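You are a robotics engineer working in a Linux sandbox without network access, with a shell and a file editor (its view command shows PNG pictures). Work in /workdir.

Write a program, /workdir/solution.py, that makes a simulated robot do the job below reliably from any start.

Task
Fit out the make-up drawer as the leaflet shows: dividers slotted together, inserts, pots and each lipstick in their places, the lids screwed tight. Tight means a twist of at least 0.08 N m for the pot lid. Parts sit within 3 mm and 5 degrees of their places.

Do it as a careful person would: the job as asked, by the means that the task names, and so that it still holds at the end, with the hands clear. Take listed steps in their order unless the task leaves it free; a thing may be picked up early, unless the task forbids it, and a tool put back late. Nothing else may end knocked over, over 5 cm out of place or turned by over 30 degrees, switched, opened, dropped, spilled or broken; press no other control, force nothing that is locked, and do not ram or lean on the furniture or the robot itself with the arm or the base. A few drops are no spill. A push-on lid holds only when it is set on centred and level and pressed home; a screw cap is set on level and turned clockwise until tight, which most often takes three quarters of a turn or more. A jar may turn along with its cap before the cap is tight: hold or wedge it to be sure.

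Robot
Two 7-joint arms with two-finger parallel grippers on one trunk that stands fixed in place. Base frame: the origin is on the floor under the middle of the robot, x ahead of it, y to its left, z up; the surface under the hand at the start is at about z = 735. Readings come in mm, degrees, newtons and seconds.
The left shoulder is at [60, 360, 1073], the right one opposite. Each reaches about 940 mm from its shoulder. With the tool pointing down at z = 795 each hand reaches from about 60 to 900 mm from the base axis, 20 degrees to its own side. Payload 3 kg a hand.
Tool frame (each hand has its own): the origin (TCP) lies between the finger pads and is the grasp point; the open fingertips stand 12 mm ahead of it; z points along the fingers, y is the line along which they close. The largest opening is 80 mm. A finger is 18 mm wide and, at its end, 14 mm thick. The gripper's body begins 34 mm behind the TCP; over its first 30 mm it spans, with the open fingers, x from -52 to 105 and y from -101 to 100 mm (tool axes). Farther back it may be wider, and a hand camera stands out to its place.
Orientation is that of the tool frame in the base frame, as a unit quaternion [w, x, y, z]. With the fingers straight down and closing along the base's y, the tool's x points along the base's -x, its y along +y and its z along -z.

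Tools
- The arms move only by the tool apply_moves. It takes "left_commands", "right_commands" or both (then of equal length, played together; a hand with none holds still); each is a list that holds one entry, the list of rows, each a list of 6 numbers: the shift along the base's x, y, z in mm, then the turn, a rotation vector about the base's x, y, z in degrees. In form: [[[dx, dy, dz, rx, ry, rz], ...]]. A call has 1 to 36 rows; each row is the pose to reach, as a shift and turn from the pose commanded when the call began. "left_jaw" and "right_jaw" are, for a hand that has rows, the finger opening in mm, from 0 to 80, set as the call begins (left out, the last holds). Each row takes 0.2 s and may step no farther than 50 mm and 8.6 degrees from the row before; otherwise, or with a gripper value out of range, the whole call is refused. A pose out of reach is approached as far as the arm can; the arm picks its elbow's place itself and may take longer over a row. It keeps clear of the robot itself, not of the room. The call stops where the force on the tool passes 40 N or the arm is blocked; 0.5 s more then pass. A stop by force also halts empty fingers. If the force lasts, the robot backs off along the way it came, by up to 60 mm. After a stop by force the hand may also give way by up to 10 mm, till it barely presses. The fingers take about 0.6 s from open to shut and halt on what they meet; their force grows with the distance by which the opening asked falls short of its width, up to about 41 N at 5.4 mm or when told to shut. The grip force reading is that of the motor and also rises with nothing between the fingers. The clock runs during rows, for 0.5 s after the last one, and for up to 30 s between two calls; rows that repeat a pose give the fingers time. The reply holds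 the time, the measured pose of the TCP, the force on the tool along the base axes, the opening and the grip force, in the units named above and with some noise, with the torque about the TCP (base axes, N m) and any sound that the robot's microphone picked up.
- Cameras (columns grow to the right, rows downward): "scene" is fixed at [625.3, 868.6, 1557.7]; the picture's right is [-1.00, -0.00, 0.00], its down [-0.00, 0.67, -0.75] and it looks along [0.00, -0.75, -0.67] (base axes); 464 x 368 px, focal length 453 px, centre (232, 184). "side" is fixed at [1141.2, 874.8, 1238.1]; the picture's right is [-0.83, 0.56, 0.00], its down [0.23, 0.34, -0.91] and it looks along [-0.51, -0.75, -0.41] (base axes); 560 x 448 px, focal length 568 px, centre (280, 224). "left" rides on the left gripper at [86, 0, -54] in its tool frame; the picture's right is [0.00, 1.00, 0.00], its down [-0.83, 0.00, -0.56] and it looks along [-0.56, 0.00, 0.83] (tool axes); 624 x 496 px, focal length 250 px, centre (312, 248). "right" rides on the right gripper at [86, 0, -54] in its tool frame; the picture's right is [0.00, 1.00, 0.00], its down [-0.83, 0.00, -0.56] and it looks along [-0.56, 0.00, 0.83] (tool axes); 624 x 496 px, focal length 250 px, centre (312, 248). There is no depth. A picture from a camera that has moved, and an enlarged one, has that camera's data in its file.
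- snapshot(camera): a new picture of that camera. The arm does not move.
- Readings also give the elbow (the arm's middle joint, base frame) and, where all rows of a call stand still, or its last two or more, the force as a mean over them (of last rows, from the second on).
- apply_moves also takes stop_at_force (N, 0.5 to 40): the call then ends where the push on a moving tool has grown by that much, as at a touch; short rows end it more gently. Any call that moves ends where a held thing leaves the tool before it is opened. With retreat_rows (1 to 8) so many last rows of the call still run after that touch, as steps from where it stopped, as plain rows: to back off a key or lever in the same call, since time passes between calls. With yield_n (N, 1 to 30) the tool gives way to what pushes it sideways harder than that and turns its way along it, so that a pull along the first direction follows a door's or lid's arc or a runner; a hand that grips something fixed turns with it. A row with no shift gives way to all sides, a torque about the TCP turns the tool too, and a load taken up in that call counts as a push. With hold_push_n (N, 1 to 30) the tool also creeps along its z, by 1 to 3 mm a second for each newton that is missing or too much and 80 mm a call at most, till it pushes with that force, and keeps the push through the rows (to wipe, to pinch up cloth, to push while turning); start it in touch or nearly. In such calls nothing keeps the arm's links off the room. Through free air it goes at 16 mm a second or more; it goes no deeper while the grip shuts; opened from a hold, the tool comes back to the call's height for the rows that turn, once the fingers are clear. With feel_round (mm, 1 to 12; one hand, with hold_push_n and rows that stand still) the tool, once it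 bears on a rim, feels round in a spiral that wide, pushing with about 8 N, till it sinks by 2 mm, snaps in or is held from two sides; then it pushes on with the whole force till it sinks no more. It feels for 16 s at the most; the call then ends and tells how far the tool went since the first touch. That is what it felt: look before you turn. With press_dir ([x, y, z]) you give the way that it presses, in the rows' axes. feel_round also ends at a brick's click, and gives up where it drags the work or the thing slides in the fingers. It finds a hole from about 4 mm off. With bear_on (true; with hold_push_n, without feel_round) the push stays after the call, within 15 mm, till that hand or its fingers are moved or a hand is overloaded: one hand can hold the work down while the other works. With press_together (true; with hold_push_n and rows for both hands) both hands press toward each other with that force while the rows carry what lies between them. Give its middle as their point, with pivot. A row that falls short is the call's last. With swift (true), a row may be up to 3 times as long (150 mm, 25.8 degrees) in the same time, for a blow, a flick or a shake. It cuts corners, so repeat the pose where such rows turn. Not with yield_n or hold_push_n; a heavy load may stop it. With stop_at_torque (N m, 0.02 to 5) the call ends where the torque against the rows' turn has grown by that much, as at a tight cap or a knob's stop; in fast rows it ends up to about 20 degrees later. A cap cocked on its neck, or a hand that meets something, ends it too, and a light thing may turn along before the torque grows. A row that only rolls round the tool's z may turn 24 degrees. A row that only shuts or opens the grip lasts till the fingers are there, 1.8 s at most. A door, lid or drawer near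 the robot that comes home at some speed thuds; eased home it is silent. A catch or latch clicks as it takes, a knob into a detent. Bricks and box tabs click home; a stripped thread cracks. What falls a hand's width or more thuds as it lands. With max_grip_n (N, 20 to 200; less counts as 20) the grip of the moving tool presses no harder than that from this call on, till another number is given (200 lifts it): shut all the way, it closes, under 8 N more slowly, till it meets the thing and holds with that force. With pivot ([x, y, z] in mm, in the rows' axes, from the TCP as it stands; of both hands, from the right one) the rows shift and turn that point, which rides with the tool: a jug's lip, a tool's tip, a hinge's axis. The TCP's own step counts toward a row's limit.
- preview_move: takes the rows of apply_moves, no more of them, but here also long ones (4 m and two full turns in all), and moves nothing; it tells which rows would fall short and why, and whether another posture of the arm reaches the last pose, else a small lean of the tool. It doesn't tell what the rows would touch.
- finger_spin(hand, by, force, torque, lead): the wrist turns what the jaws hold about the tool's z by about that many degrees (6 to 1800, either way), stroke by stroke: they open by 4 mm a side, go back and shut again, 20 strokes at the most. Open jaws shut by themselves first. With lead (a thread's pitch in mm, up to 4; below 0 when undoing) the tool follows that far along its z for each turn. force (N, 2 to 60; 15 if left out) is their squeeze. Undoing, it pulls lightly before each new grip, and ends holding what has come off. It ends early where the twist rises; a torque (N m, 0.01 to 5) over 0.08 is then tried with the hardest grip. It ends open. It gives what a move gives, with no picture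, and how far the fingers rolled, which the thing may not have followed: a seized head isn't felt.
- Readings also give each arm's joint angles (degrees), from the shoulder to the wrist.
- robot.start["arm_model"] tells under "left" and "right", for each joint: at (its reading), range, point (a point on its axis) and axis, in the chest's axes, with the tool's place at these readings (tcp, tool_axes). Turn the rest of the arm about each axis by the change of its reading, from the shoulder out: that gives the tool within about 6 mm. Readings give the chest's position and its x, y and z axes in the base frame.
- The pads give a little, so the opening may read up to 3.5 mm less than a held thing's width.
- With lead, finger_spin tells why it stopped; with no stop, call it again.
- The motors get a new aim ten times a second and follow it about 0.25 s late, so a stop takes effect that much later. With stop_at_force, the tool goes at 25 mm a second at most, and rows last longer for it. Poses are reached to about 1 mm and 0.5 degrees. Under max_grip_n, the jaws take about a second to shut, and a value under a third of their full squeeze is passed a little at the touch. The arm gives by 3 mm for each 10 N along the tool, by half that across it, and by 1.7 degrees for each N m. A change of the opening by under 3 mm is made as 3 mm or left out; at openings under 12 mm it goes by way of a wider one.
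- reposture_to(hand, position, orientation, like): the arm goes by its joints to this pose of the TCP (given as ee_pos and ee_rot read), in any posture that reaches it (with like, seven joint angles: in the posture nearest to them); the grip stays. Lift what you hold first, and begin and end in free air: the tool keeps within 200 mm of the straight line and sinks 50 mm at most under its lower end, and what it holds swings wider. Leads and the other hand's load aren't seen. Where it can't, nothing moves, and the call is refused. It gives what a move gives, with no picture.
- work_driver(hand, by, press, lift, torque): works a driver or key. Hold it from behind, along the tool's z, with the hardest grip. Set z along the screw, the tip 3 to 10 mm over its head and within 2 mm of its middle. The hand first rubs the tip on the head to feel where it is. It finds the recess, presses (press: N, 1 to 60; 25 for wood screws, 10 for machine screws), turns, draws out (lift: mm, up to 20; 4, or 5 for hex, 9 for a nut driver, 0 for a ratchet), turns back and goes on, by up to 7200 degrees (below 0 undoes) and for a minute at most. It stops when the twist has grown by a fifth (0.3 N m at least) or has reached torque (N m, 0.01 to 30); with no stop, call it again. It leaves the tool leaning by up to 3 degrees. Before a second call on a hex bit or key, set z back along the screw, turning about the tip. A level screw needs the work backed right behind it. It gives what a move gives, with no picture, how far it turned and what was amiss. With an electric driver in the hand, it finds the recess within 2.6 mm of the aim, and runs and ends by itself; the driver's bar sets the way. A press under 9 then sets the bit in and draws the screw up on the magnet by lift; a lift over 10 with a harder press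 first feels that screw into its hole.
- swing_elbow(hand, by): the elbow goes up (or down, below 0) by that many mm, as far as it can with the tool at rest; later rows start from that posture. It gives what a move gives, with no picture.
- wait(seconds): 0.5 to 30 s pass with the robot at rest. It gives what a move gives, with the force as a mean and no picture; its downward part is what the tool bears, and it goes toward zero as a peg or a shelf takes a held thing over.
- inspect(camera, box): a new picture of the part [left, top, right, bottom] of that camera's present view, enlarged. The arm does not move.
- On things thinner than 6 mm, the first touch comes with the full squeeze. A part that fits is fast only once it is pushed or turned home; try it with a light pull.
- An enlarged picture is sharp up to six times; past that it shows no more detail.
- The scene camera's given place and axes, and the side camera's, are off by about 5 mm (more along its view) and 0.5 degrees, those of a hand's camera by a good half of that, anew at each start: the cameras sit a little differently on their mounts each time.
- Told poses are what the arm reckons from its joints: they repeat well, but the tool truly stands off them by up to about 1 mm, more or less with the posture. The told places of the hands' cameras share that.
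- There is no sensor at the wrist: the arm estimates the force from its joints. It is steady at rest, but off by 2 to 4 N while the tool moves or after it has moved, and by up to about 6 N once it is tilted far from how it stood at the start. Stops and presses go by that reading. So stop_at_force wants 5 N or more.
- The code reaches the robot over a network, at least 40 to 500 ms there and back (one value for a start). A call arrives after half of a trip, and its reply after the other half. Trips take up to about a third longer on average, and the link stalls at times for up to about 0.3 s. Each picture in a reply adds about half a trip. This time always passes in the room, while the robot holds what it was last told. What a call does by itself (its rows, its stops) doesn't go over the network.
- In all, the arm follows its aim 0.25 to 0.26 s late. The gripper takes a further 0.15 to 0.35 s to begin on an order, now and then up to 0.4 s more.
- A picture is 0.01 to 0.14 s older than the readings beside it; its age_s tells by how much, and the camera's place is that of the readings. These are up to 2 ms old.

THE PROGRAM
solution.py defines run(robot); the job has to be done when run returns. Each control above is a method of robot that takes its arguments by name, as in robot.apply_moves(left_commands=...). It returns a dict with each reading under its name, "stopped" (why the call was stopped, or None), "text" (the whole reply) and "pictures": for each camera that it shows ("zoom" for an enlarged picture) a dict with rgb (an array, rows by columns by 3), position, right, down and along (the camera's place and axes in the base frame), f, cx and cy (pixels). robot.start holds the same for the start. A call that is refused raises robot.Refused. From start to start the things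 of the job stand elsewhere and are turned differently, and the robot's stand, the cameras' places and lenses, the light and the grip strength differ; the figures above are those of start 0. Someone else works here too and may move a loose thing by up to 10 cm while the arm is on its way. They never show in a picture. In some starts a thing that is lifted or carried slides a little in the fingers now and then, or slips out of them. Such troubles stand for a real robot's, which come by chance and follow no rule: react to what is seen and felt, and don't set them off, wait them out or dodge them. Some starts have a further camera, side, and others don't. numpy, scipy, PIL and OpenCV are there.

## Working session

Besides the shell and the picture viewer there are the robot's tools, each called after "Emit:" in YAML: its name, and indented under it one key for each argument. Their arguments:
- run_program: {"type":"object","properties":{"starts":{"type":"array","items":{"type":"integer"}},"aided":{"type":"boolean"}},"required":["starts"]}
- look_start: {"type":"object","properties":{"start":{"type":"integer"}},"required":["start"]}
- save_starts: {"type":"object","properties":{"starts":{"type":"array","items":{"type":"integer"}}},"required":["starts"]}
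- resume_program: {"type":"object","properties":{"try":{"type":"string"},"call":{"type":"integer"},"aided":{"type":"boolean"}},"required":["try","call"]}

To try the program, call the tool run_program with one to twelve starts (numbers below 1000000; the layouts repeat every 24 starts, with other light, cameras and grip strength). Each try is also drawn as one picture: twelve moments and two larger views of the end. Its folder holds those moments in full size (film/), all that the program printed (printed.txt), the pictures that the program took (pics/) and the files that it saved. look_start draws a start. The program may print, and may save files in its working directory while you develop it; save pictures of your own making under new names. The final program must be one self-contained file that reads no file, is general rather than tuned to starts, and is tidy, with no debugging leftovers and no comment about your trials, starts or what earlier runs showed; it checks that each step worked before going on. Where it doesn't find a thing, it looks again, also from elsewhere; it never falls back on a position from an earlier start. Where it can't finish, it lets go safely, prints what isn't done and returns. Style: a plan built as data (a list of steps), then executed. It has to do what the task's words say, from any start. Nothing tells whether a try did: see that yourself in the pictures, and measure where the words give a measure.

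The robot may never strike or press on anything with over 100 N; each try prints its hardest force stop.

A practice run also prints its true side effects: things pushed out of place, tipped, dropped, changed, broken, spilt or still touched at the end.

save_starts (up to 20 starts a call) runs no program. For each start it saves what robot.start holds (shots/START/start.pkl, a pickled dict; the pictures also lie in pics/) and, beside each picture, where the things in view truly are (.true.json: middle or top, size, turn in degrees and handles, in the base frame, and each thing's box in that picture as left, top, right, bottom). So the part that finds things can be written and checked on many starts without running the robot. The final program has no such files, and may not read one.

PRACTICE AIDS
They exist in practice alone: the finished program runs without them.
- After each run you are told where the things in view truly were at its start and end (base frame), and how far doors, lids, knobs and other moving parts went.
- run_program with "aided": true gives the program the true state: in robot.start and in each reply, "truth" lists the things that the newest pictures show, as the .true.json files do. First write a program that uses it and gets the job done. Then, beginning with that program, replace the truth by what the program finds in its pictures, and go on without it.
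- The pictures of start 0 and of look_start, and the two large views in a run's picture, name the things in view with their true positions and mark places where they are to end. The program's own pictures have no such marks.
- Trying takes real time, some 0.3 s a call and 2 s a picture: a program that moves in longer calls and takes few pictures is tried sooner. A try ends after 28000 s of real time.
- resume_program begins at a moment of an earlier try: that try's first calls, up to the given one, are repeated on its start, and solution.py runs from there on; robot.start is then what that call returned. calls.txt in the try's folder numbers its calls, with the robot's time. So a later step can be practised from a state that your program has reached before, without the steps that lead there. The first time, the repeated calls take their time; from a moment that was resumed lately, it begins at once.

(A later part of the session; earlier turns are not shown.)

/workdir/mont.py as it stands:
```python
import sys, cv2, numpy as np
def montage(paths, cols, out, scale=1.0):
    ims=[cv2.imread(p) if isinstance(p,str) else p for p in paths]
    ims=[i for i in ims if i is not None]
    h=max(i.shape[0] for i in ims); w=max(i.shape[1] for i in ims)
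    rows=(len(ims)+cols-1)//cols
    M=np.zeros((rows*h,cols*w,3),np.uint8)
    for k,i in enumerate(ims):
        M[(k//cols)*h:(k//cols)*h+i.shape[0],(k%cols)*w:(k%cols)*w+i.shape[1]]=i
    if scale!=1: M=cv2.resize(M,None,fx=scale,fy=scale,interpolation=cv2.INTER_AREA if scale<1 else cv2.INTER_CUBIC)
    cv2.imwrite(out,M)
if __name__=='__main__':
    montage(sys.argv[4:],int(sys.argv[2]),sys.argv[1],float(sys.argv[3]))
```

```bash
cd /workdir && cat src/h_job.py src/i_plan.py; cat x_dev.py x_run.py mk.py mkres.py x_drop.py
```

```text
# ---------------------------------------------------------------- the job

GENTLE_PUSH, LIGHT_PUSH, FIRM_PUSH, PRESS_OPENING = 6, 10, 26, 20


class Job(Passer):
    """Carries out the steps of the plan. parts holds the things that are in their places, by name."""

    def __init__(self, robot):
        super().__init__(robot)
        self.parts, self.done = {}, set()

    def survey_table(self, step):
        self.take_stock()
        self.parts[step.part] = self.drawer

    def place_of(self, step):
        return step.place._replace(host=self.parts[step.place.host])

    def undo(self, part, why):
        """Count a part as not in its place after all, so that its steps come up again."""
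        del self.parts[part]
        self.done = {(action, name) for action, name in self.done if name != part}
        raise Trouble(why)

    # ---- bringing things within reach

    def rack_room(self, pose):
        """How near the rack and its dividers would come to other things at a pose."""
        riders = self.riders(self.rack)
        points = np.vstack([apply(pose @ t.local, t.shape.points) for t in riders] + [apply(pose, self.rack.shape.points)])
        return self.clearance(np.c_[points[:, :2], np.full(len(points), TABLE + 10)], self.rack, *riders)

    def rack_path(self, kind, place):
        """The small slide and turn of the rack that best brings its dividers of a kind within reach, or None."""
        start, options = self.rack.pose, []
        for shift, turn in [(0, 0), *itertools.product(range(-40, 41, 8), range(-24, 25, 8))]:
            path = [start @ frame(0, share * shift, 0, share * turn) for share in np.linspace(0.1, 1, 10)]
            near_home = apart(path[-1], self.rack_home) < 42 and abs(yaw_of(inv(self.rack_home) @ path[-1])) < 25
            if not options or near_home and min(map(self.rack_room, path[1::2])) > 3:
                self.rack.pose = path[-1]
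                cost = max(self.effort(t, t.pose, place) for t in self.riders(self.rack) if t.kind is kind)
                options.append((cost + abs(shift) / 40 + abs(turn) / 24 + 1, path) if options else (cost, None))
                self.rack.pose = start
        return min(options, key=lambda option: option[0])[1]

    def shift_rack(self, path):
        """Move the rack along a path, holding it by a divider."""
        start, riders = self.rack.pose, self.riders(self.rack)
        log('shift rack', untwist(inv(start) @ path[-1]))
        handle = min(riders, key=lambda t: self.effort(t, t.pose, None))
        takings = []
        for cost, way in self.takings(handle, handle.pose, top_grips(handle.shape, handle.kind.hold)):
            end = path[-1] @ handle.local @ way.grip.pose
            if self.clearance(apply(end, hand_points(13)), self.rack, *riders) > 3:
                takings.append((cost + way.arm.strain_below(end), way))
        way = self.choose(handle, None, takings)
        if way is None:
            raise Trouble('the rack is out of reach')
        self.grasp(handle, way)
        arm, grip = way.arm, inv(start) @ way.arm.pose
        arm.play([pose @ grip for pose in path + path[-1:]], stop_at_force=15)
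        self.rack.pose = levelled(arm.pose @ inv(grip), TABLE)
        arm.jaws(way.opening)
        arm.go(raised(arm.pose, 90), 15)
        self.sight_host(arm, self.rack, [arm.look()])

    def rests(self, thing):
        """Places to set a thing aside: free slots for a divider, else spots among the other things with room for the fingers."""
        if thing.kind in DIVIDERS:
            return [Place(self.rack, frame(0, y, RACK_FLOOR), RACK_RIBS, 0.5) for y in self.free_slots(thing)]
        points = ground(self.drawer.pose[:3, 3], 500, 20, TABLE).reshape(-1, 3)
        outlines = [t.outline for t in self.things if t is not thing and t.carrier is None]
        return [Place(None, frame(x, y, TABLE, yaw), TABLE, 3) for x, y, _ in points if gap(square(1, x, y), self.table) < -30
                and min(gap(disc(50) + [x, y], outline) for outline in outlines) > 0 for yaw in (0, 45)]

    def relay(self, thing, place):
        """Set a thing down where another grip, or the other arm, can take it on to its place."""
        rests = self.rests(thing)
        costs = [self.effort(thing, thing.pose, rest) + self.effort(thing, frame_of(rest.host) @ rest.pose, place) for rest in rests]
        for k in np.argsort(costs)[:5]:
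            if costs[k] < np.inf and (way := self.choose(thing, rests[k])):
                log('relay to', rests[k].pose[:2, 3], costs[k], len(rests))
                self.pick(thing, way)
                self.put(thing, rests[k], way)
                return
        raise Trouble(f'the {thing.kind.name} is out of reach')

    # ---- putting things in

    def supply(self, kind, place):
        """The thing of a kind, not yet used, to take for a place: one that went astray, else the easiest to carry."""
        self.seek_missing()
        for _ in range(2):
            spare = [t for t in self.things if t.kind is kind and t not in self.parts.values()]
            if spare:
                return min(spare, key=lambda t: len(spare) > 1 and (not self.lies_in(t, place), self.effort(t, t.pose, place)))
            if not self.seek_everywhere(kind):
                raise Trouble(f'no {kind.name} is to be found')

    def lies_in(self, thing, place):
        """Whether a thing has got into a place, if not all the way."""
        goal = frame_of(place.host) @ place.pose
        off = untwist(inv(nearest_twin(goal, thing.pose, thing.kind.period)) @ thing.pose)
        return norm(off[:2]) < 4 and norm(off[3:]) < 8 and off[2] < max(3, 0.6 * (place.mouth - place.pose[2, 3]))

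    def carry(self, thing, place):
        if thing.carrier is self.rack and self.effort(thing, thing.pose, place) > 9:
            if path := self.rack_path(thing.kind, place):
                self.shift_rack(path)
        way = self.choose(thing, place)
        if way is None:
            self.relay(thing, place)
            way = self.choose(thing, place)
        if way is None:
            raise Trouble(f'the {thing.kind.name} is out of reach')
        self.pick(thing, way)
        self.put(thing, place, way)

    def press_home(self, divider, seat):
        """Push a divider down into its grooves and notches, and feel that it is down."""
        arm, tool = self.reach_down(apply(seat, [0, 0, DIVIDER_HEIGHT]), 0, divider)
        self.travel(arm, raised(tool, 26), 0)
        for push in (12, 25):
            high = self.touch(arm, tool, push, 20)
            log('pressed', high)
            if high < 1.5:
                break
        arm.go(raised(tool, 55), 15)
        if high >= 1.5:
            self.lose(divider)

    def confirm(self, thing, place):
        """See that a thing sits in its place."""
        seat = nearest_twin(place.host.pose @ place.pose, thing.pose, thing.kind.period)
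        arm = min(self.arms, key=lambda arm: norm(arm.pose[:3, 3] - seat[:3, 3]))
        thing.hand_to(place.host)
        thing.pose = seat
        if norm(arm.pose[:3, 3] - seat[:3, 3]) > 120:
            self.glance(self.nearest_arm(seat[:3, 3]), seat[:3, 3], TABLE + 130)
        views = [arm.look(), arm.look(thing.corners)]
        self.sight_host(arm, self.drawer, views)
        spans = [0, 0, 0, 0, 0, 0] if thing.kind in DIVIDERS else [3, 3, 0, 0, 0, 4]
        found = fit(thing.shape, thing.pose, views, [2, 2, 0.7, 0.3, 0.3, 3], spans, others=self.bodies(thing))
        log('check', thing.kind.name, untwist(inv(thing.pose) @ found.pose), found.score, found.count)
        if found.score < 0.55:
            self.lose(thing)

    def fit_in(self, step):
        place = self.place_of(step)
        thing = self.supply(step.kind, place)
        if not self.lies_in(thing, place):
            self.carry(thing, place)
        if thing.kind in DIVIDERS:
            self.press_home(thing, self.drawer.pose @ place.pose)
        self.confirm(thing, place)
        self.parts[step.part] = thing

    # ---- screwing lids tight

    def stroke_for(self, lid):
        """The length, the arm, the first heading and the pitch of a long clockwise stroke on top of a lid."""
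        top, best = np.r_[lid.pose[:2, 3], TABLE + FLOOR + LID_SEATED + LID_HEIGHT], (0, None)
        skin = hand_points(PRESS_OPENING)
        for pitch, arm in itertools.product((0, 7, -7, 14, -14, 17, 20), sorted(self.arms, key=lambda arm: arm.pose[2, 3] > HIGH)):
            headings = bearing(top - arm.shoulder) + np.sort(arm.sign * np.arange(*arm.roll_range, 8))[::-1]
            tools = [pressing(top, heading, pitch) for heading in headings]
            free = [arm.strain_below(tool) < np.inf and self.clearance(apply(tool, skin), lid, lid.carrier) > -0.5 for tool in tools]
            for ok, run in itertools.groupby(zip(headings, free), key=lambda pair: pair[1]):
                run = [heading for heading, _ in run]
                if ok and run[0] - run[-1] - 8 > best[0]:
                    best = (min(run[0] - run[-1] - 8, 280), arm, run[0] - 4, pitch)
            if best[0] >= 70:
                break
        if best[0] < 24:
            raise Trouble('the lid is out of reach')
        return best

    def over_lid(self, step, whole=False):
        """Hover over a lid and see where its pot stands. Gives the arm, the tool's pose on the lid and the room to turn."""
        lid = self.parts[step.part]
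        pot = lid.carrier
        length, arm, heading, pitch = self.stroke_for(lid)
        heading -= 0 if whole else min(length / 2 - 12, 40)
        self.travel(arm, raised(pressing(apply(lid.pose, [0, 0, LID_HEIGHT]), heading, pitch), 28), PRESS_OPENING)
        self.sight_host(arm, self.drawer, [arm.look()])
        views = [arm.look(np.vstack([pot.corners, lid.corners]))]
        found = fit(pot.shape.plus(lid.shape, lid.local), levelled(pot.pose, TABLE + FLOOR), views, [2, 2, 0.3, 0, 0, 3],
                    [5, 5, 0, 0, 0, 7], others=self.bodies(lid, pot))
        log('pot', untwist(inv(self.drawer.pose @ step.place.pose) @ nearest_twin(found.pose, self.drawer.pose, 90)), found.score, found.count)
        if found.score < 0.35:
            raise Trouble('the lid is not to be seen on its pot')
        pot.pose = found.pose
        return arm, pressing(apply(lid.pose, [0, 0, LID_HEIGHT]), heading, pitch), length

    def turn_lid(self, step, arm, turn, push):
        self.rub(arm, self.parts[step.part].pose[:2, 3], (self.drawer.pose @ step.place.pose)[:2, 3], turn, push)

    def screw_down(self, step):
        """Turn a lid clockwise under a light push until it sinks no further."""
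        lid, heights, total, push = self.parts[step.part], [], 0, LIGHT_PUSH
        while push < FIRM_PUSH and total < 2500:
            arm, tool, length = self.over_lid(step, whole=True)
            height = lid.local[2, 3] + self.touch(arm, tool)
            log('height', total, height)
            earlier = [before for turned, before in heights if turned <= total - 250]
            heights.append((total, height))
            lid.local = frame(z=max(height - length * THREAD / 360, LID_SEATED))
            if earlier and earlier[-1] - height < 0.55:
                if height < LID_SEATED + 1.5:
                    arm.go(raised(arm.pose, 30), 10)
                    return
                push, heights = push + 6, heights[-1:]
            self.turn_lid(step, arm, -length, push)
            total += length
        self.undo(step.part, 'the lid does not take the thread')

    def tighten(self, step):
        """Wind a seated lid up in short strokes under a firm push, with which the fingertips slip only when it is tight."""
        for _ in range(4):
            arm, tool, _ = self.over_lid(step)
            self.touch(arm, tool)
            self.turn_lid(step, arm, -22, FIRM_PUSH)

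    def centre(self, step):
        """Draw a closed pot back to the middle of its cell, with a push too gentle to loosen the lid."""
        pot = self.parts[step.part].carrier
        for _ in range(6):
            arm, tool, _ = self.over_lid(step)
            goal = nearest_twin(self.drawer.pose @ step.place.pose, pot.pose, 90)
            turn = yaw_of(inv(pot.pose) @ goal)
            if apart(goal, pot.pose) < 1.5 and abs(turn) < 2.5:
                return
            self.touch(arm, tool)
            self.turn_lid(step, arm, turn, GENTLE_PUSH)
        raise Trouble('the pot does not stay in the middle of its cell')

    # ---- the frame around the steps

    def set_aside(self, thing):
        """Put a held thing down at the nearest resting place."""
        rests = sorted(self.rests(thing), key=lambda rest: apart(frame_of(rest.host) @ rest.pose, thing.pose))
        for rest in rests[:40]:
            if onward := self.onward(thing, thing.way, rest):
                self.put(thing, rest, onward[1])
                return

    def clear_hands(self):
        """Set down whatever a hand still holds, and raise the hands."""
        for arm in self.arms:
            thing = self.load(arm)
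            if thing and arm.jaws(0) > 1.5:
                with suppress(Trouble, self.robot.Refused):
                    self.set_aside(thing)
            if thing and thing.carrier is arm:
                with suppress(Trouble):
                    if arm.width > 1.5:
                        arm.feel(raised(arm.pose, TABLE - 3 - thing.corners[:, 2].min()))
                arm.jaws(max(thing.way.grip.width + 6, 13))
                log('LET GO', thing.kind.name, thing.pose[:3, 3] - [0, 0, TABLE])
                self.forget(thing)
            if arm.pose[2, 3] < TABLE + 140:
                arm.play(arm.line(arm.pose, at_height(arm.pose, TABLE + 150), 12))

    def attempt(self, step):
        """Try a step once, and leave the hands free if it goes wrong."""
        try:
            step.action(self, step)
            self.done.add((step.action, step.part))
        except (Trouble, self.robot.Refused) as trouble:
            print(f'{step.part}: {trouble}')
            log('TROUBLE', step.part, trouble)
            self.clear_hands()


# ---------------------------------------------------------------- the plan, in the leaflet's order

# needs: the parts that have to be in their places before the step.
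Step = namedtuple('Step', 'action part needs kind place', defaults=((), None, None))
ATTEMPTS = 10


def groove(x, y, yaw, drop):
    return Place('drawer', frame(x, y, FLOOR, yaw), RIM, 0.6, drop=drop)


def cell(x, y, room):
    return Place('drawer', frame(x, y, FLOOR), GRID, room, (-2.5 * np.sign(x) * (abs(x) > 90), -2.5 * np.sign(y)))


def hole(x, y):
    return Place('lipstick stand', frame(x, y, 12 if y > 0 else 6), 40 if y > 0 else 33, 0.4)


LONGS = {'back long divider': 32, 'front long divider': -32}
SHORTS = {'left short divider': -64, 'middle short divider': 0, 'right short divider': 64}
INSERTS = ((CADDY, -32, -64), (PAD, 32, 0), (STAND, -32, 64))
LIPSTICKS = ((RED, -13.5, -13.5), (ORANGE, 13.5, -13.5), (BLACK, -13.5, 13.5), (BLUE, 13.5, 13.5))
CORNERS = {'back left': (-96, 64), 'back right': (96, 64), 'front left': (-96, -64), 'front right': (96, -64)}
PLAN = [
    Step(Job.survey_table, 'drawer'),
    *[Step(Job.fit_in, part, ['drawer'], LONG, groove(0, y, 0, 0)) for part, y in LONGS.items()],
    # A short divider is let go just before the notches interlock, so that it can find its own way into them.
    *[Step(Job.fit_in, part, LONGS, SHORT, groove(x, 0, 90, 15)) for part, x in SHORTS.items()],
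    *[Step(Job.fit_in, kind.name, SHORTS, kind, cell(x, y, 0.6)) for kind, x, y in INSERTS],
    *[Step(Job.fit_in, kind.name, [STAND.name], kind, hole(x, y)) for kind, x, y in LIPSTICKS],
    *[Step(Job.fit_in, f'{corner} pot', SHORTS, POT, cell(*xy, 0.8)) for corner, xy in CORNERS.items()],
    *[step for corner, xy in CORNERS.items() for step in (
        Step(Job.fit_in, f'{corner} lid', [f'{corner} pot'], LID, Place(f'{corner} pot', frame(z=LID_RESTING), POT_HEIGHT, 0.4)),
        *[Step(action, f'{corner} lid', [f'{corner} lid'], LID, cell(*xy, 0)) for action in (Job.screw_down, Job.tighten, Job.centre)])],
]


def run(robot):
    job, attempts = Job(robot), [0] * len(PLAN)
    while True:
        left = [k for k, step in enumerate(PLAN) if (step.action, step.part) not in job.done]
        ready = [k for k in left if attempts[k] < ATTEMPTS and all(part in job.parts for part in PLAN[k].needs)]
        if not ready:
            break
        attempts[ready[0]] += 1
        job.attempt(PLAN[ready[0]])
    for arm in job.arms:
        with suppress(Trouble, robot.Refused):
            job.park(arm)
    print('Not done: ' + ', '.join(dict.fromkeys(PLAN[k].part for k in left)) if left else 'The drawer is fitted out.')
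import pickle, time, traceback, base64
LOG=open('log.txt','w'); REC=[]; CALLS=[0]
def log(*a):
    f=lambda x: np.array2string(np.asarray(x,float),precision=2,suppress_small=True,max_line_width=200) if isinstance(x,(np.ndarray,float,np.floating)) else str(x)
    LOG.write(f'[{CALLS[0]}/{len(REC)}] '+' '.join(f(x) for x in a)+'\n'); LOG.flush()
class Counting:
    def __init__(s,r): s._r=r; s.start=r.start; s.Refused=r.Refused
    def __getattr__(s,n):
        g=getattr(s._r,n)
        def call(**k):
            CALLS[0]+=1; r=g(**k)
            if not isinstance(r,dict): return r
            if r.get('stopped') and 'as was asked' not in str(r['stopped']): log('   stopped:',str(r['stopped'])[:160])
            for key in r:
                if 'sound' in key or 'heard' in key: log('   sound:',r[key])
            s.last=r
            for line in str(r['text'] if isinstance(r,dict) else '').splitlines():
                if any(w in line.lower() for w in ('sound','heard','microphone','crack','thud','click')): log('   TEXT:',line[:200])
            return r
        return call
SCENE=[None]
def state_of(sc):
    idx=lambda c: c.side if isinstance(c,Arm) else sc.things.index(c) if c in sc.things else None
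    return dict(things=[(t.kind.name,t.local,idx(t.carrier)) for t in sc.things],gripped=[getattr(t,'gripped',None) for t in sc.things],done=[(a.__name__,p) for a,p in getattr(sc,'done',())],parts={n:sc.things.index(t) for n,t in getattr(sc,'parts',{}).items() if t in sc.things},extra={k:getattr(sc,k,None) for k in ('table','rack_home')},arms=[dict(mount=a.mount,white=a.white,camera=a.camera,shoulder=a.shoulder,roll_range=a.roll_range,pose=a.pose,width=a.width) for a in sc.arms])
_look=Arm.look
def look(self,points=None):
    v=_look(self,points)
    REC.append(dict(jpg=cv2.imencode('.jpg',v.rgb,[1,97])[1],told=v.told,pose=v.pose,white=v.white,f=v.focal,centre=v.centre,tool=self.pose,width=self.width,side=self.side,call=CALLS[0],state=state_of(SCENE[0]) if SCENE[0] else None)); return v
Arm.look=look
MARKS={}
def mark(sc,name): MARKS[name]=(CALLS[0],state_of(sc)); log('== mark',name)
def restore(cls,robot,st):
    sc=cls.__new__(cls); sc.robot=robot; sc.arms=[]; sc.things=[]
    for side,d in zip(('left','right'),st['arms']):
        a=Arm.__new__(Arm); a.robot=robot; a.side=side; a.sign=1 if side=='left' else -1; a.__dict__.update(d); a.parking=tool_pose(346,525*a.sign,1100,0); a.easy_joints=[10,-17,8,135,3,62,17]
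        if robot is not None:
            r=robot.wait(seconds=0.5); a.note(r); a.lens=View(robot.snapshot(camera=side)['pictures'][side])
        sc.arms.append(a)
    K={k.name:k for k in globals().values() if isinstance(k,Kind)}
    for n,l,c in st['things']: sc.add(K[n],l)
    for t,(n,l,c) in zip(sc.things,st['things']):
        t.carrier=None if c is None else sc.arms[c=='right'] if isinstance(c,str) else sc.things[c]; t.local=l
    one=lambda k: next((t for t in sc.things if t.kind is k),None)
    sc.drawer,sc.leaflet,sc.rack=one(DRAWER),one(LEAFLET),one(RACK)
    sc.missing=[]; sc.parts={n:sc.things[i] for n,i in st.get('parts',{}).items()}; sc.__dict__.update(st.get('extra',{}))
    for t,g in zip(sc.things,st.get('gripped',[])): t.gripped=g
    sc.done={(getattr(Job,a),p) for a,p in st.get('done',[])}
    return sc
def dump(): pickle.dump(dict(rec=REC,marks=MARKS),open('rec.pkl','wb'))
def run(robot):
    t0=time.time(); G=globals(); left=[]
    try:
        job=restore(Job,Counting(robot),STATE) if 'STATE' in G else Job(Counting(robot)); SCENE[0]=job
        attempts=[0]*len(PLAN)
        if 'STATE' in G and not job.done: job.done={(s.action,s.part) for s in PLAN[:FIRST]}
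        while True:
            left=[k for k,step in enumerate(PLAN[:G.get('LAST',99)]) if (step.action,step.part) not in job.done]
            ready=[k for k in left if attempts[k]<G.get('TRIES',5) and all(part in job.parts for part in PLAN[k].needs)]
            if not ready: break
            n=ready[0]; attempts[n]+=1
            if attempts[n]==1: mark(job,f's{n}')
            log('#### STEP',n,PLAN[n].part,PLAN[n].action.__name__,round(time.time()-t0))
            job.attempt(PLAN[n])
        mark(job,'end')
        if 'LAST' not in G: job.glance(job.nearest_arm(job.drawer.pose[:3,3]),job.drawer.pose[:3,3],TABLE+220)
        for arm in job.arms: job.park(arm)
    except Exception: log(traceback.format_exc()); print('CRASH')
    print('left',left,'calls',CALLS[0],'pics',len(REC),'time',round(time.time()-t0)); dump()
#!/usr/bin/env python3
"""build solution.py: src (+ optional dev tail)"""
import sys,glob
src=''.join(open(f).read() for f in sorted(glob.glob('/workdir/src/*.py')))
for t in sys.argv[1:]: src+='\n\n'+open(t).read()
open('/workdir/solution.py','w').write(src); compile(src,'solution.py','exec'); print(len(src.splitlines()),'lines')
"""mkres.py run step [last] [tail]: solution.py that restores the state before a step; prints the call to resume from"""
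import sys,pickle,base64,subprocess
run,n=sys.argv[1],sys.argv[2]; rest=sys.argv[3:]
d=pickle.load(open(f'/workdir/runs/{run}/rec.pkl','rb')); call,st=d['marks']['s'+n if n.isdigit() else n]
last=[f'LAST={a}\n' for a in rest if a.isdigit()]; tail=[a for a in rest if not a.isdigit()] or ['/workdir/x_run.py']
open('/workdir/tmp/_state.py','w').write(f'STATE=pickle.loads(base64.b64decode({base64.b64encode(pickle.dumps(st))!r}))\nCALLS[0]={call}\nFIRST={n if n.isdigit() else 0}\n'+''.join(last))
subprocess.run(['python3','/workdir/mk.py','/workdir/x_dev.py','/workdir/tmp/_state.py']+tail); print('resume',run,'call',call)
def drop(job,thing,where,tilt,height,rng):
    way=job.choose(thing,None)
    if way is None: log('no way',thing.kind.name); return
    arm=way.arm
    try:
        job.pick(thing,way)
        if where=='drawer': xy=apply(job.drawer.pose,[rng.uniform(-130,130),rng.uniform(-100,100),0])[:2]
        elif where=='rack': xy=job.rack.pose[:2,3]+rng.uniform(-30,30,2)
        elif where=='free':
            r=[p for p in Job.rests(job,Thing(POT,thing.pose))]; xy=r[rng.integers(len(r))].pose[:2,3] if r else thing.pose[:2,3]
        else: xy=thing.pose[:2,3]+rng.uniform(-15,15,2)
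        for _ in range(30):
            a=rng.uniform(0,6.28); P=frame(*(xy-thing.pose[:2,3]))@thing.pose; c=frame(*P[:3,3])
            P=c@twist([0,0,0,tilt*np.cos(a),tilt*np.sin(a),0])@frame(yaw=rng.uniform(-40,40))@inv(c)@P
            T=P@inv(thing.local); T=raised(T,TABLE+height-apply(P,thing.shape.corners)[:,2].min())
            while job.clearance(np.vstack([apply(T,hand_points(80)),apply(T@thing.local,thing.shape.points)]))<12: T=raised(T,5)
            if arm.strain(T)<np.inf and arm.reaches([raised(T,60),T]): break
            xy=xy*0.98
        job.route(arm,T); arm.jaws(80); job.forget(thing); arm.go(raised(arm.pose,80))
    except Trouble as e:
        log('trouble',e); job.clear_hands()
    job.missing=[]
    c=thing.pose[:3,3]*[1,1,0]+[0,0,TABLE]; a=job.nearest_arm(c); n=len(REC)
    half=110+norm(thing.shape.corners[:,:2],axis=1).max()
    for turn,h in ((0,290),(-50,220),(50,220)): job.glance(a,c,TABLE+h,turn,np.c_[disc(half)+c[:2],np.full(16,TABLE)])
    DROPS.append((thing.kind.name,where,tilt,c,list(range(n,len(REC))))); log('DROP',*DROPS[-1])
DROPS=[]
def run(robot):
    job=restore(Job,Counting(robot),STATE); SCENE[0]=job; rng=np.random.default_rng(SEED)
    K={k.name:k for k in globals().values() if isinstance(k,Kind)}
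    try:
        for name,where,tilt,height in TODO:
            sp=[t for t in job.things if t.kind is K[name] and t not in job.parts.values()]
            if sp: drop(job,min(sp,key=lambda t:job.effort(t,t.pose,None)),where,tilt,height,rng)
        for arm in job.arms: job.park(arm)
    except Exception: log(traceback.format_exc())
    MARKS['drops']=DROPS; dump()
```

```bash
cd /workdir && sed -n 88,122p src/b_shapes.py; cat t28.py t13.py dev.py sub.py show.py; ls runs | tail -30; df -h . | tail -1
```

```text
@lru_cache
def hand_shape(opening, whole=False):
    """The gripper in its tool frame, as it blocks its camera's view, or whole, with the camera and the wrist."""
    solids = [Solid(rectangle(-22, 22, -101, 101), -110, -34)]
    for s in (-1, 1):
        for y0, y1, z0, z1 in ((0, 14.5, -10, 12), (5, 21, -20, -10), (11, 27, -34, -20)):
            solids.append(Solid(rectangle(-10, 10, *sorted((s * (opening / 2 + y0), s * (opening / 2 + y1)))), z0, z1))
    if whole:
        solids += [Solid(rectangle(-54, 108, -27, 27), -130, -44), Solid(disc(85, 12), -290, -130)]
    return Shape(solids)


@lru_cache
def hand_points(opening):
    """Points on the skin of the gripper, its camera and the wrist, in the tool frame."""
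    half = opening / 2
    finger = [(x, s * (half + y), z) for s in (-1, 1) for x in (-9, -3, 3, 9)
              for y, z in ((0, 12), (7, 12), (14, 12), (14.5, 4), (14.5, -8), (21, -18), (27, -26))]
    body = itertools.product((-19, -6, 6, 19), np.linspace(-101, 101, 21), (-34, -100))
    profile = ((94, -48), (76, -59), (106, -64), (-28, -44.5), (-40, -44.5), (-52, -44.5))
    camera = [(x, y, z) for y in (-22, -11, 0, 11, 22) for x, z in profile]
    wrist = [(x, y, z) for x, y in disc(85, 12) for z in (-130, -180, -230)]
    return np.array(finger + list(body) + camera + wrist, float)


def lattice(x, y):
    return np.array(list(itertools.product(x, y)), float)


def blob(colour, inside, outside, heights):
    """Marks of a body that has one colour within a radius and not beyond another."""
    core = np.vstack([disc(inside * k / 3, 4 * k) for k in (1, 2, 3)])
    return [(colour, z, core, 1 / len(heights)) for z in heights] + [(colour, heights[0], disc(outside), -1)]


from dev import *; S=load(); import time
from mont import montage
d,view,scene=load_rec(S,sys.argv[1]); K={k.name:k for k in vars(S).values() if isinstance(k,S.Kind)}
ims=[]; only=list(map(int,sys.argv[2:])); extra=[]
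_g=S.guesses
def g(*a):
    global G; G=_g(*a); return G
S.guesses=g
for k,(name,where,tilt,c,idx) in enumerate(d['marks']['drops']):
    if only and k not in only: continue
    V=[view(i) for i in idx]; sc=scene(idx[0]); t0=time.time()
    sc.things=[t for t in sc.things if not (t.kind is K[name] and np.linalg.norm(t.pose[:2,3]-c[:2])<3)]
    B=sc.bodies()+extra
    f=S.locate(K[name],V,B,c,130); sh=K[name].shape
    print(k,name,[round(float(g[0]),2) for g in G],'score %.2f n %d'%f[1:],'tilt %.0f lean %.1f'%(S.tilt_of(f.pose),np.linalg.norm(S.lean_of(f.pose))),'mid',S.apply(f.pose,sh.middle).round(),'low %.1f'%(S.apply(f.pose,sh.corners)[:,2].min()-735),round(time.time()-t0,1))
    for v in (V if only else V[1:2]):
        im=overlay(S,v,[(sh,f.pose)],B); cv2.putText(im,f'{k} {name}',(5,24),0,.9,(0,255,255),2); ims.append(im)
    if f.score>.5: extra.append((sh,f.pose))
montage(ims,3 if only else 4,'/workdir/tmp/a.png',1 if only else 0.75)
"""offline plan feasibility from survey data / truth"""
from dev import *; S=load(); from truth import truth
import time,itertools
S.log=lambda *a: None
def mk(side,st):
    a=S.Arm.__new__(S.Arm); a.side=side; a.sign=1 if side=='left' else -1; m=st['arm_model'][side]; a.shoulder=np.add(st['chest position'],m['point'][1]); a.roll_range=m['range'][6]; a.pose=S.tool_pose(346,525*a.sign,1100,0); return a
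def scene(s):
    st=pickle.load(open(f'shots/{s}/start.pkl','rb')); T=truth(s); j=S.Job.__new__(S.Job); j.arms=[mk(x,st) for x in ('left','right')]; j.things=[]; j.missing=[]
    D=[t for t in T if 'drawer' in t['name']][0]
    j.drawer=j.add(S.DRAWER,S.frame(*D['centre'][:2],735,D['yaw'])@S.frame(0,20.5)); j.leaflet=None
    dv=[t for t in T if 'divider' in t['name']]; m=np.mean([x['centre'][:2] for x in dv],0); R=S.frame(*m,735,dv[0]['yaw'])
    L=[t for t in dv if 'long' in t['name']][0]
    if S.apply(np.linalg.inv(R),L['centre'])[1]<0: R=R@S.frame(yaw=180)
    j.rack=j.add(S.RACK,R); j.rack_home=R
    for y in S.RACK_SLOTS: j.add(S.LONG if y>0 else S.SHORT,R@S.frame(0,y,10),j.rack)
    for t in T:
        for k,_ in S.STOCK:
            if t['name'].endswith(k.name): j.add(k,S.frame(*t['centre'][:2],735,t['yaw']))
    j.parts={'drawer':j.drawer}; j.table=S.hull(np.vstack([t.corners for t in j.loose()+[j.drawer]])); return j
if __name__=='__main__':
  for s in map(int,sys.argv[1:]):
    j=scene(s); out=''; t0=time.time()
    for step in S.PLAN[1:]:
        if step.action is S.Job.fit_in:
            pl=j.place_of(step); sp=[t for t in j.things if t.kind is step.kind and t not in j.parts.values()]
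            if not sp: t=j.add(step.kind,S.frame(0,0,0)); o='.'; goal=pl.pose
            else:
                t=min(sp,key=lambda t:j.effort(t,t.pose,pl)); c,w=next(j.ways(t,t.pose,pl),(None,None))
                o='NONE' if w is None else '%s%.0f'%(w.arm.side[0],c)+('p%d'%round(S.pitch_of(w.grip.pose)) if abs(S.pitch_of(w.grip.pose))>15 else '')+('o%d'%np.linalg.norm(w.grip.pose[:2,3]) if np.linalg.norm(w.grip.pose[:2,3])>20 else '')+('d%d'%w.drop if w.drop else '')
            t.hand_to(pl.host); t.local=pl.pose; j.parts[step.part]=t; out+=' '+o
        elif step.action is S.Job.screw_down:
            try: L,a,h,p=j.stroke_for(j.parts[step.part]); out+='[%s%d/%d]'%(a.side[0],L,p)
            except S.Trouble: out+='[NONE]'
    print(s,out.replace(' .[','['),'%.0fs'%(time.time()-t0),flush=True)
import glob,sys,pickle,os
def load(upto='z'):
    src=''.join(open(f).read() for f in sorted(glob.glob('/workdir/src/*.py')) if os.path.basename(f)[0]<=upto)
    open('/workdir/tmp/_sol.py','w').write(src)
    sys.path.insert(0,'/workdir/tmp'); import _sol; return _sol
import numpy as np, cv2
np.set_printoptions(precision=2,suppress=True,linewidth=200)
def overlay(S,view,items,others=()):
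    im=np.ascontiguousarray(view.rgb[...,::-1]).copy()
    for shape,pose in items:
        pr=S.Probe(view,shape,pose,1.0,others)
        if not pr.count: continue
        m,ok=pr.peaks(1.0)
        for uv,mm,o,sc in zip(pr.uv,m,ok,pr.scale):
            cv2.circle(im,tuple((uv*16).round().astype(int)),12,(0,255,0) if o and abs(mm/sc)<np.hypot(.45,.5/sc) else (0,0,255),-1,cv2.LINE_AA,4)
    return im
def load_views(S,path):
    out=[]
    for d in pickle.load(open(path,'rb')):
        T=d['told']; v=S.View(dict(rgb=d['rgb'],position=T[:3,3],right=T[:3,0],down=T[:3,1],along=T[:3,2],f=d['f'],cx=d['centre'][0]+.5,cy=d['centre'][1]+.5)); v.blockers=[(S.hand_shape(d['width']),d['tool'])]
        v.side=d['side']; out.append(v)
    return out
def calib(S,V,s,quiet=True):
    D=S.spot_drawer(S.View(pickle.load(open(f'/workdir/shots/{s%24}/start.pkl','rb'))['pictures']['scene'])).pose
    D=S.levelled(D,735)
    for side in ('left','right'):
        W=[v for v in V if v.side==side]
        if not W: continue
        f,m=S.calibrate(W,D)
        if not quiet: print(s,side,len(W),f.pose[:3,3],round(S.yaw_of(f.pose),2),round(f.score,2),S.untwist(m))
        D=f.pose; w=S.white_of(W,D)
        for v in W: v.white=w
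    return D
def mkview(S,d):
    T=d['told']; v=S.View(dict(rgb=d['rgb'],position=T[:3,3],right=T[:3,0],down=T[:3,1],along=T[:3,2],f=d['f'],cx=d['centre'][0]+.5,cy=d['centre'][1]+.5),None,d['white'])
    v.pose=d['pose']; v.blockers=[(S.hand_shape(d['width']),d['tool'])]; v.tool=d['tool']; return v
def load_survey(S,path):
    d=pickle.load(open(path,'rb')); return [mkview(S,x) for x in d['views']],d['drawer'],d['leaflet']
def load_rec(S,run):
    ns=S.__dict__
    if 'restore' not in ns:
        cwd=os.getcwd(); os.chdir('/workdir/tmp'); exec(open('/workdir/x_dev.py').read(),ns); os.chdir(cwd)
        ns['log']=lambda *a: print(*[np.round(x,2) if isinstance(x,(np.ndarray,float)) else x for x in a])
    d=pickle.load(open(f'/workdir/runs/{run}/rec.pkl','rb'))
    def view(i):
        r=dict(d['rec'][i]); r['rgb']=cv2.imdecode(r['jpg'],1); v=mkview(S,r); v.side=r['side']; return v
    def scene(i):
        st=d['rec'][i]['state'] if isinstance(i,int) else d['marks'][i][1]
        return S.restore(getattr(S,'Job',S.Handler),None,st)
    return d,view,scene
def draw(S,sc,v,names=None):
    im=np.ascontiguousarray(v.rgb[...,::-1]).copy()
    for t in sc.things:
        if names and not any(n in t.kind.name for n in names): continue
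        pr=S.Probe(v,t.shape,t.pose,1.0,sc.bodies(t))
        if not pr.count: continue
        m,ok=pr.peaks(1.0)
        for uv,mm,o,s_ in zip(pr.uv,m,ok,pr.scale):
            cv2.circle(im,tuple((uv*16).round().astype(int)),14,(0,255,0) if o and abs(mm/s_)<np.hypot(.45,.5/s_) else (0,0,255),-1,cv2.LINE_AA,4)
    return im
def sub(path,*pairs):
    path='/workdir/src/'+path if '/' not in path else path
    s=open(path).read()
    for a,b in zip(pairs[::2],pairs[1::2]):
        assert a in s,(path,a); s=s.replace(a,b)
    open(path,'w').write(s)
def swap(path,start,end,new):
    """replace from marker start up to (not including) marker end (None: to the end)"""
    path='/workdir/src/'+path; s=open(path).read(); i=s.index(start); j=len(s) if end is None else s.index(end,i+1)
    open(path,'w').write(s[:i]+new+s[j:])
"""show.py run scale names i j k ... : pictures i with the state known at that picture"""
from dev import *; S=load()
from mont import montage
run,scale,names=sys.argv[1],float(sys.argv[2]),sys.argv[3]
d,view,scene=load_rec(S,run)
ims=[]
for a in sys.argv[4:]:
    i=int(a); v=view(i); im=draw(S,scene(i),v,None if names=='all' else names.split(',')); cv2.putText(im,a,(5,20),0,.7,(0,255,255),2); ims.append(im)
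montage(ims,2 if len(ims)<5 else 3,'/workdir/tmp/a.png',scale)
016_start12
017_start12
018_start12
019_start12
020_start12
021_start12
022_start12
023_start12
024_start12
025_start12
026_start12
027_start2
028_start0
028_start14
029_start14
030_start25
030_start26
030_start27
030_start32
031_start27
032_start27
033_start27
034_start27
035_start27
036_start27
037_start26
037_start32
038_start32
039_start32
040_start32
/dev/vda        252G  3.7G   78G   5% /
```

```bash
cd /workdir && grep -H -E "TROUBLE|left the tool" runs/0[23]*/log.txt | grep -i -E "slip|left the" | cut -c1-170 | head -50; cat tmp/todo.py | head; cat t27.py
```

```text
runs/028_start0/log.txt:[83/25]    stopped: stopped in row 6 (left hand): the held thing left the tool; the commanded pose is now the measured one
runs/028_start14/log.txt:[372/146]    stopped: stopped in row 3 (left hand): the held thing left the tool; the commanded pose is now the measured one
runs/028_start14/log.txt:[601/220]    stopped: stopped in row 4 (left hand): the held thing left the tool; the commanded pose is now the measured one
runs/028_start14/log.txt:[649/238]    stopped: stopped in row 6 (left hand): the held thing left the tool; the commanded pose is now the measured one
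runs/028_start14/log.txt:[672/245]    stopped: stopped in row 4 (left hand): the held thing left the tool; the commanded pose is now the measured one
runs/028_start14/log.txt:[723/263]    stopped: stopped in row 3 (left hand): the held thing left the tool; the commanded pose is now the measured one
runs/029_start14/log.txt:[255/11]    stopped: stopped in row 6 (left hand): the held thing left the tool; the commanded pose is now the measured one
runs/029_start14/log.txt:[330/29]    stopped: stopped in row 6 (left hand): the held thing left the tool; the commanded pose is now the measured one
runs/029_start14/log.txt:[441/55]    stopped: stopped in row 5 (left hand): the held thing left the tool; the commanded pose is now the measured one
runs/037_start32/log.txt:[401/157]    stopped: stopped in row 6 (left hand): the held thing left the tool; the commanded pose is now the measured one
runs/037_start32/log.txt:[401/157] TROUBLE orange lipstick something slipped out of the left hand
runs/037_start32/log.txt:[699/247]    stopped: stopped in row 3 (left hand): the held thing left the tool; the commanded pose is now the measured one
runs/039_start32/log.txt:[232/39]    stopped: stopped in row 12 (left hand): the held thing left the tool; the commanded pose is now the measured one
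runs/039_start32/log.txt:[414/85]    stopped: stopped in row 6 (right hand): the held thing left the tool; the commanded pose is now the measured one
SEED=1
TODO=[('short divider','rack',10,45),('short divider','drawer',0,70),('short divider','free',20,60),('red lipstick','up',20,60),('black lipstick','up',20,60),('blue lipstick','drawer',0,70),
('pot','up',60,70),('pot','drawer',0,70),('lid','up',70,90),('lid','drawer',0,70),('pin caddy','up',60,70),('lipstick stand','up',60,70),('ring pad','drawer',0,70),('lid','up',85,100),('pot','up',80,90),('orange lipstick','up',20,60)]
from dev import *; S=load()
from mont import montage
d,view,scene=load_rec(S,sys.argv[1])
ims=[]
for k,(name,where,tilt,c,idx) in enumerate(d['marks']['drops']):
    im=np.ascontiguousarray(view(idx[1]).rgb[...,::-1]); cv2.putText(im,f'{k} {name}',(5,24),0,.9,(0,255,255),2); ims.append(im)
montage(ims,4,'/workdir/tmp/a.png',0.75)
```

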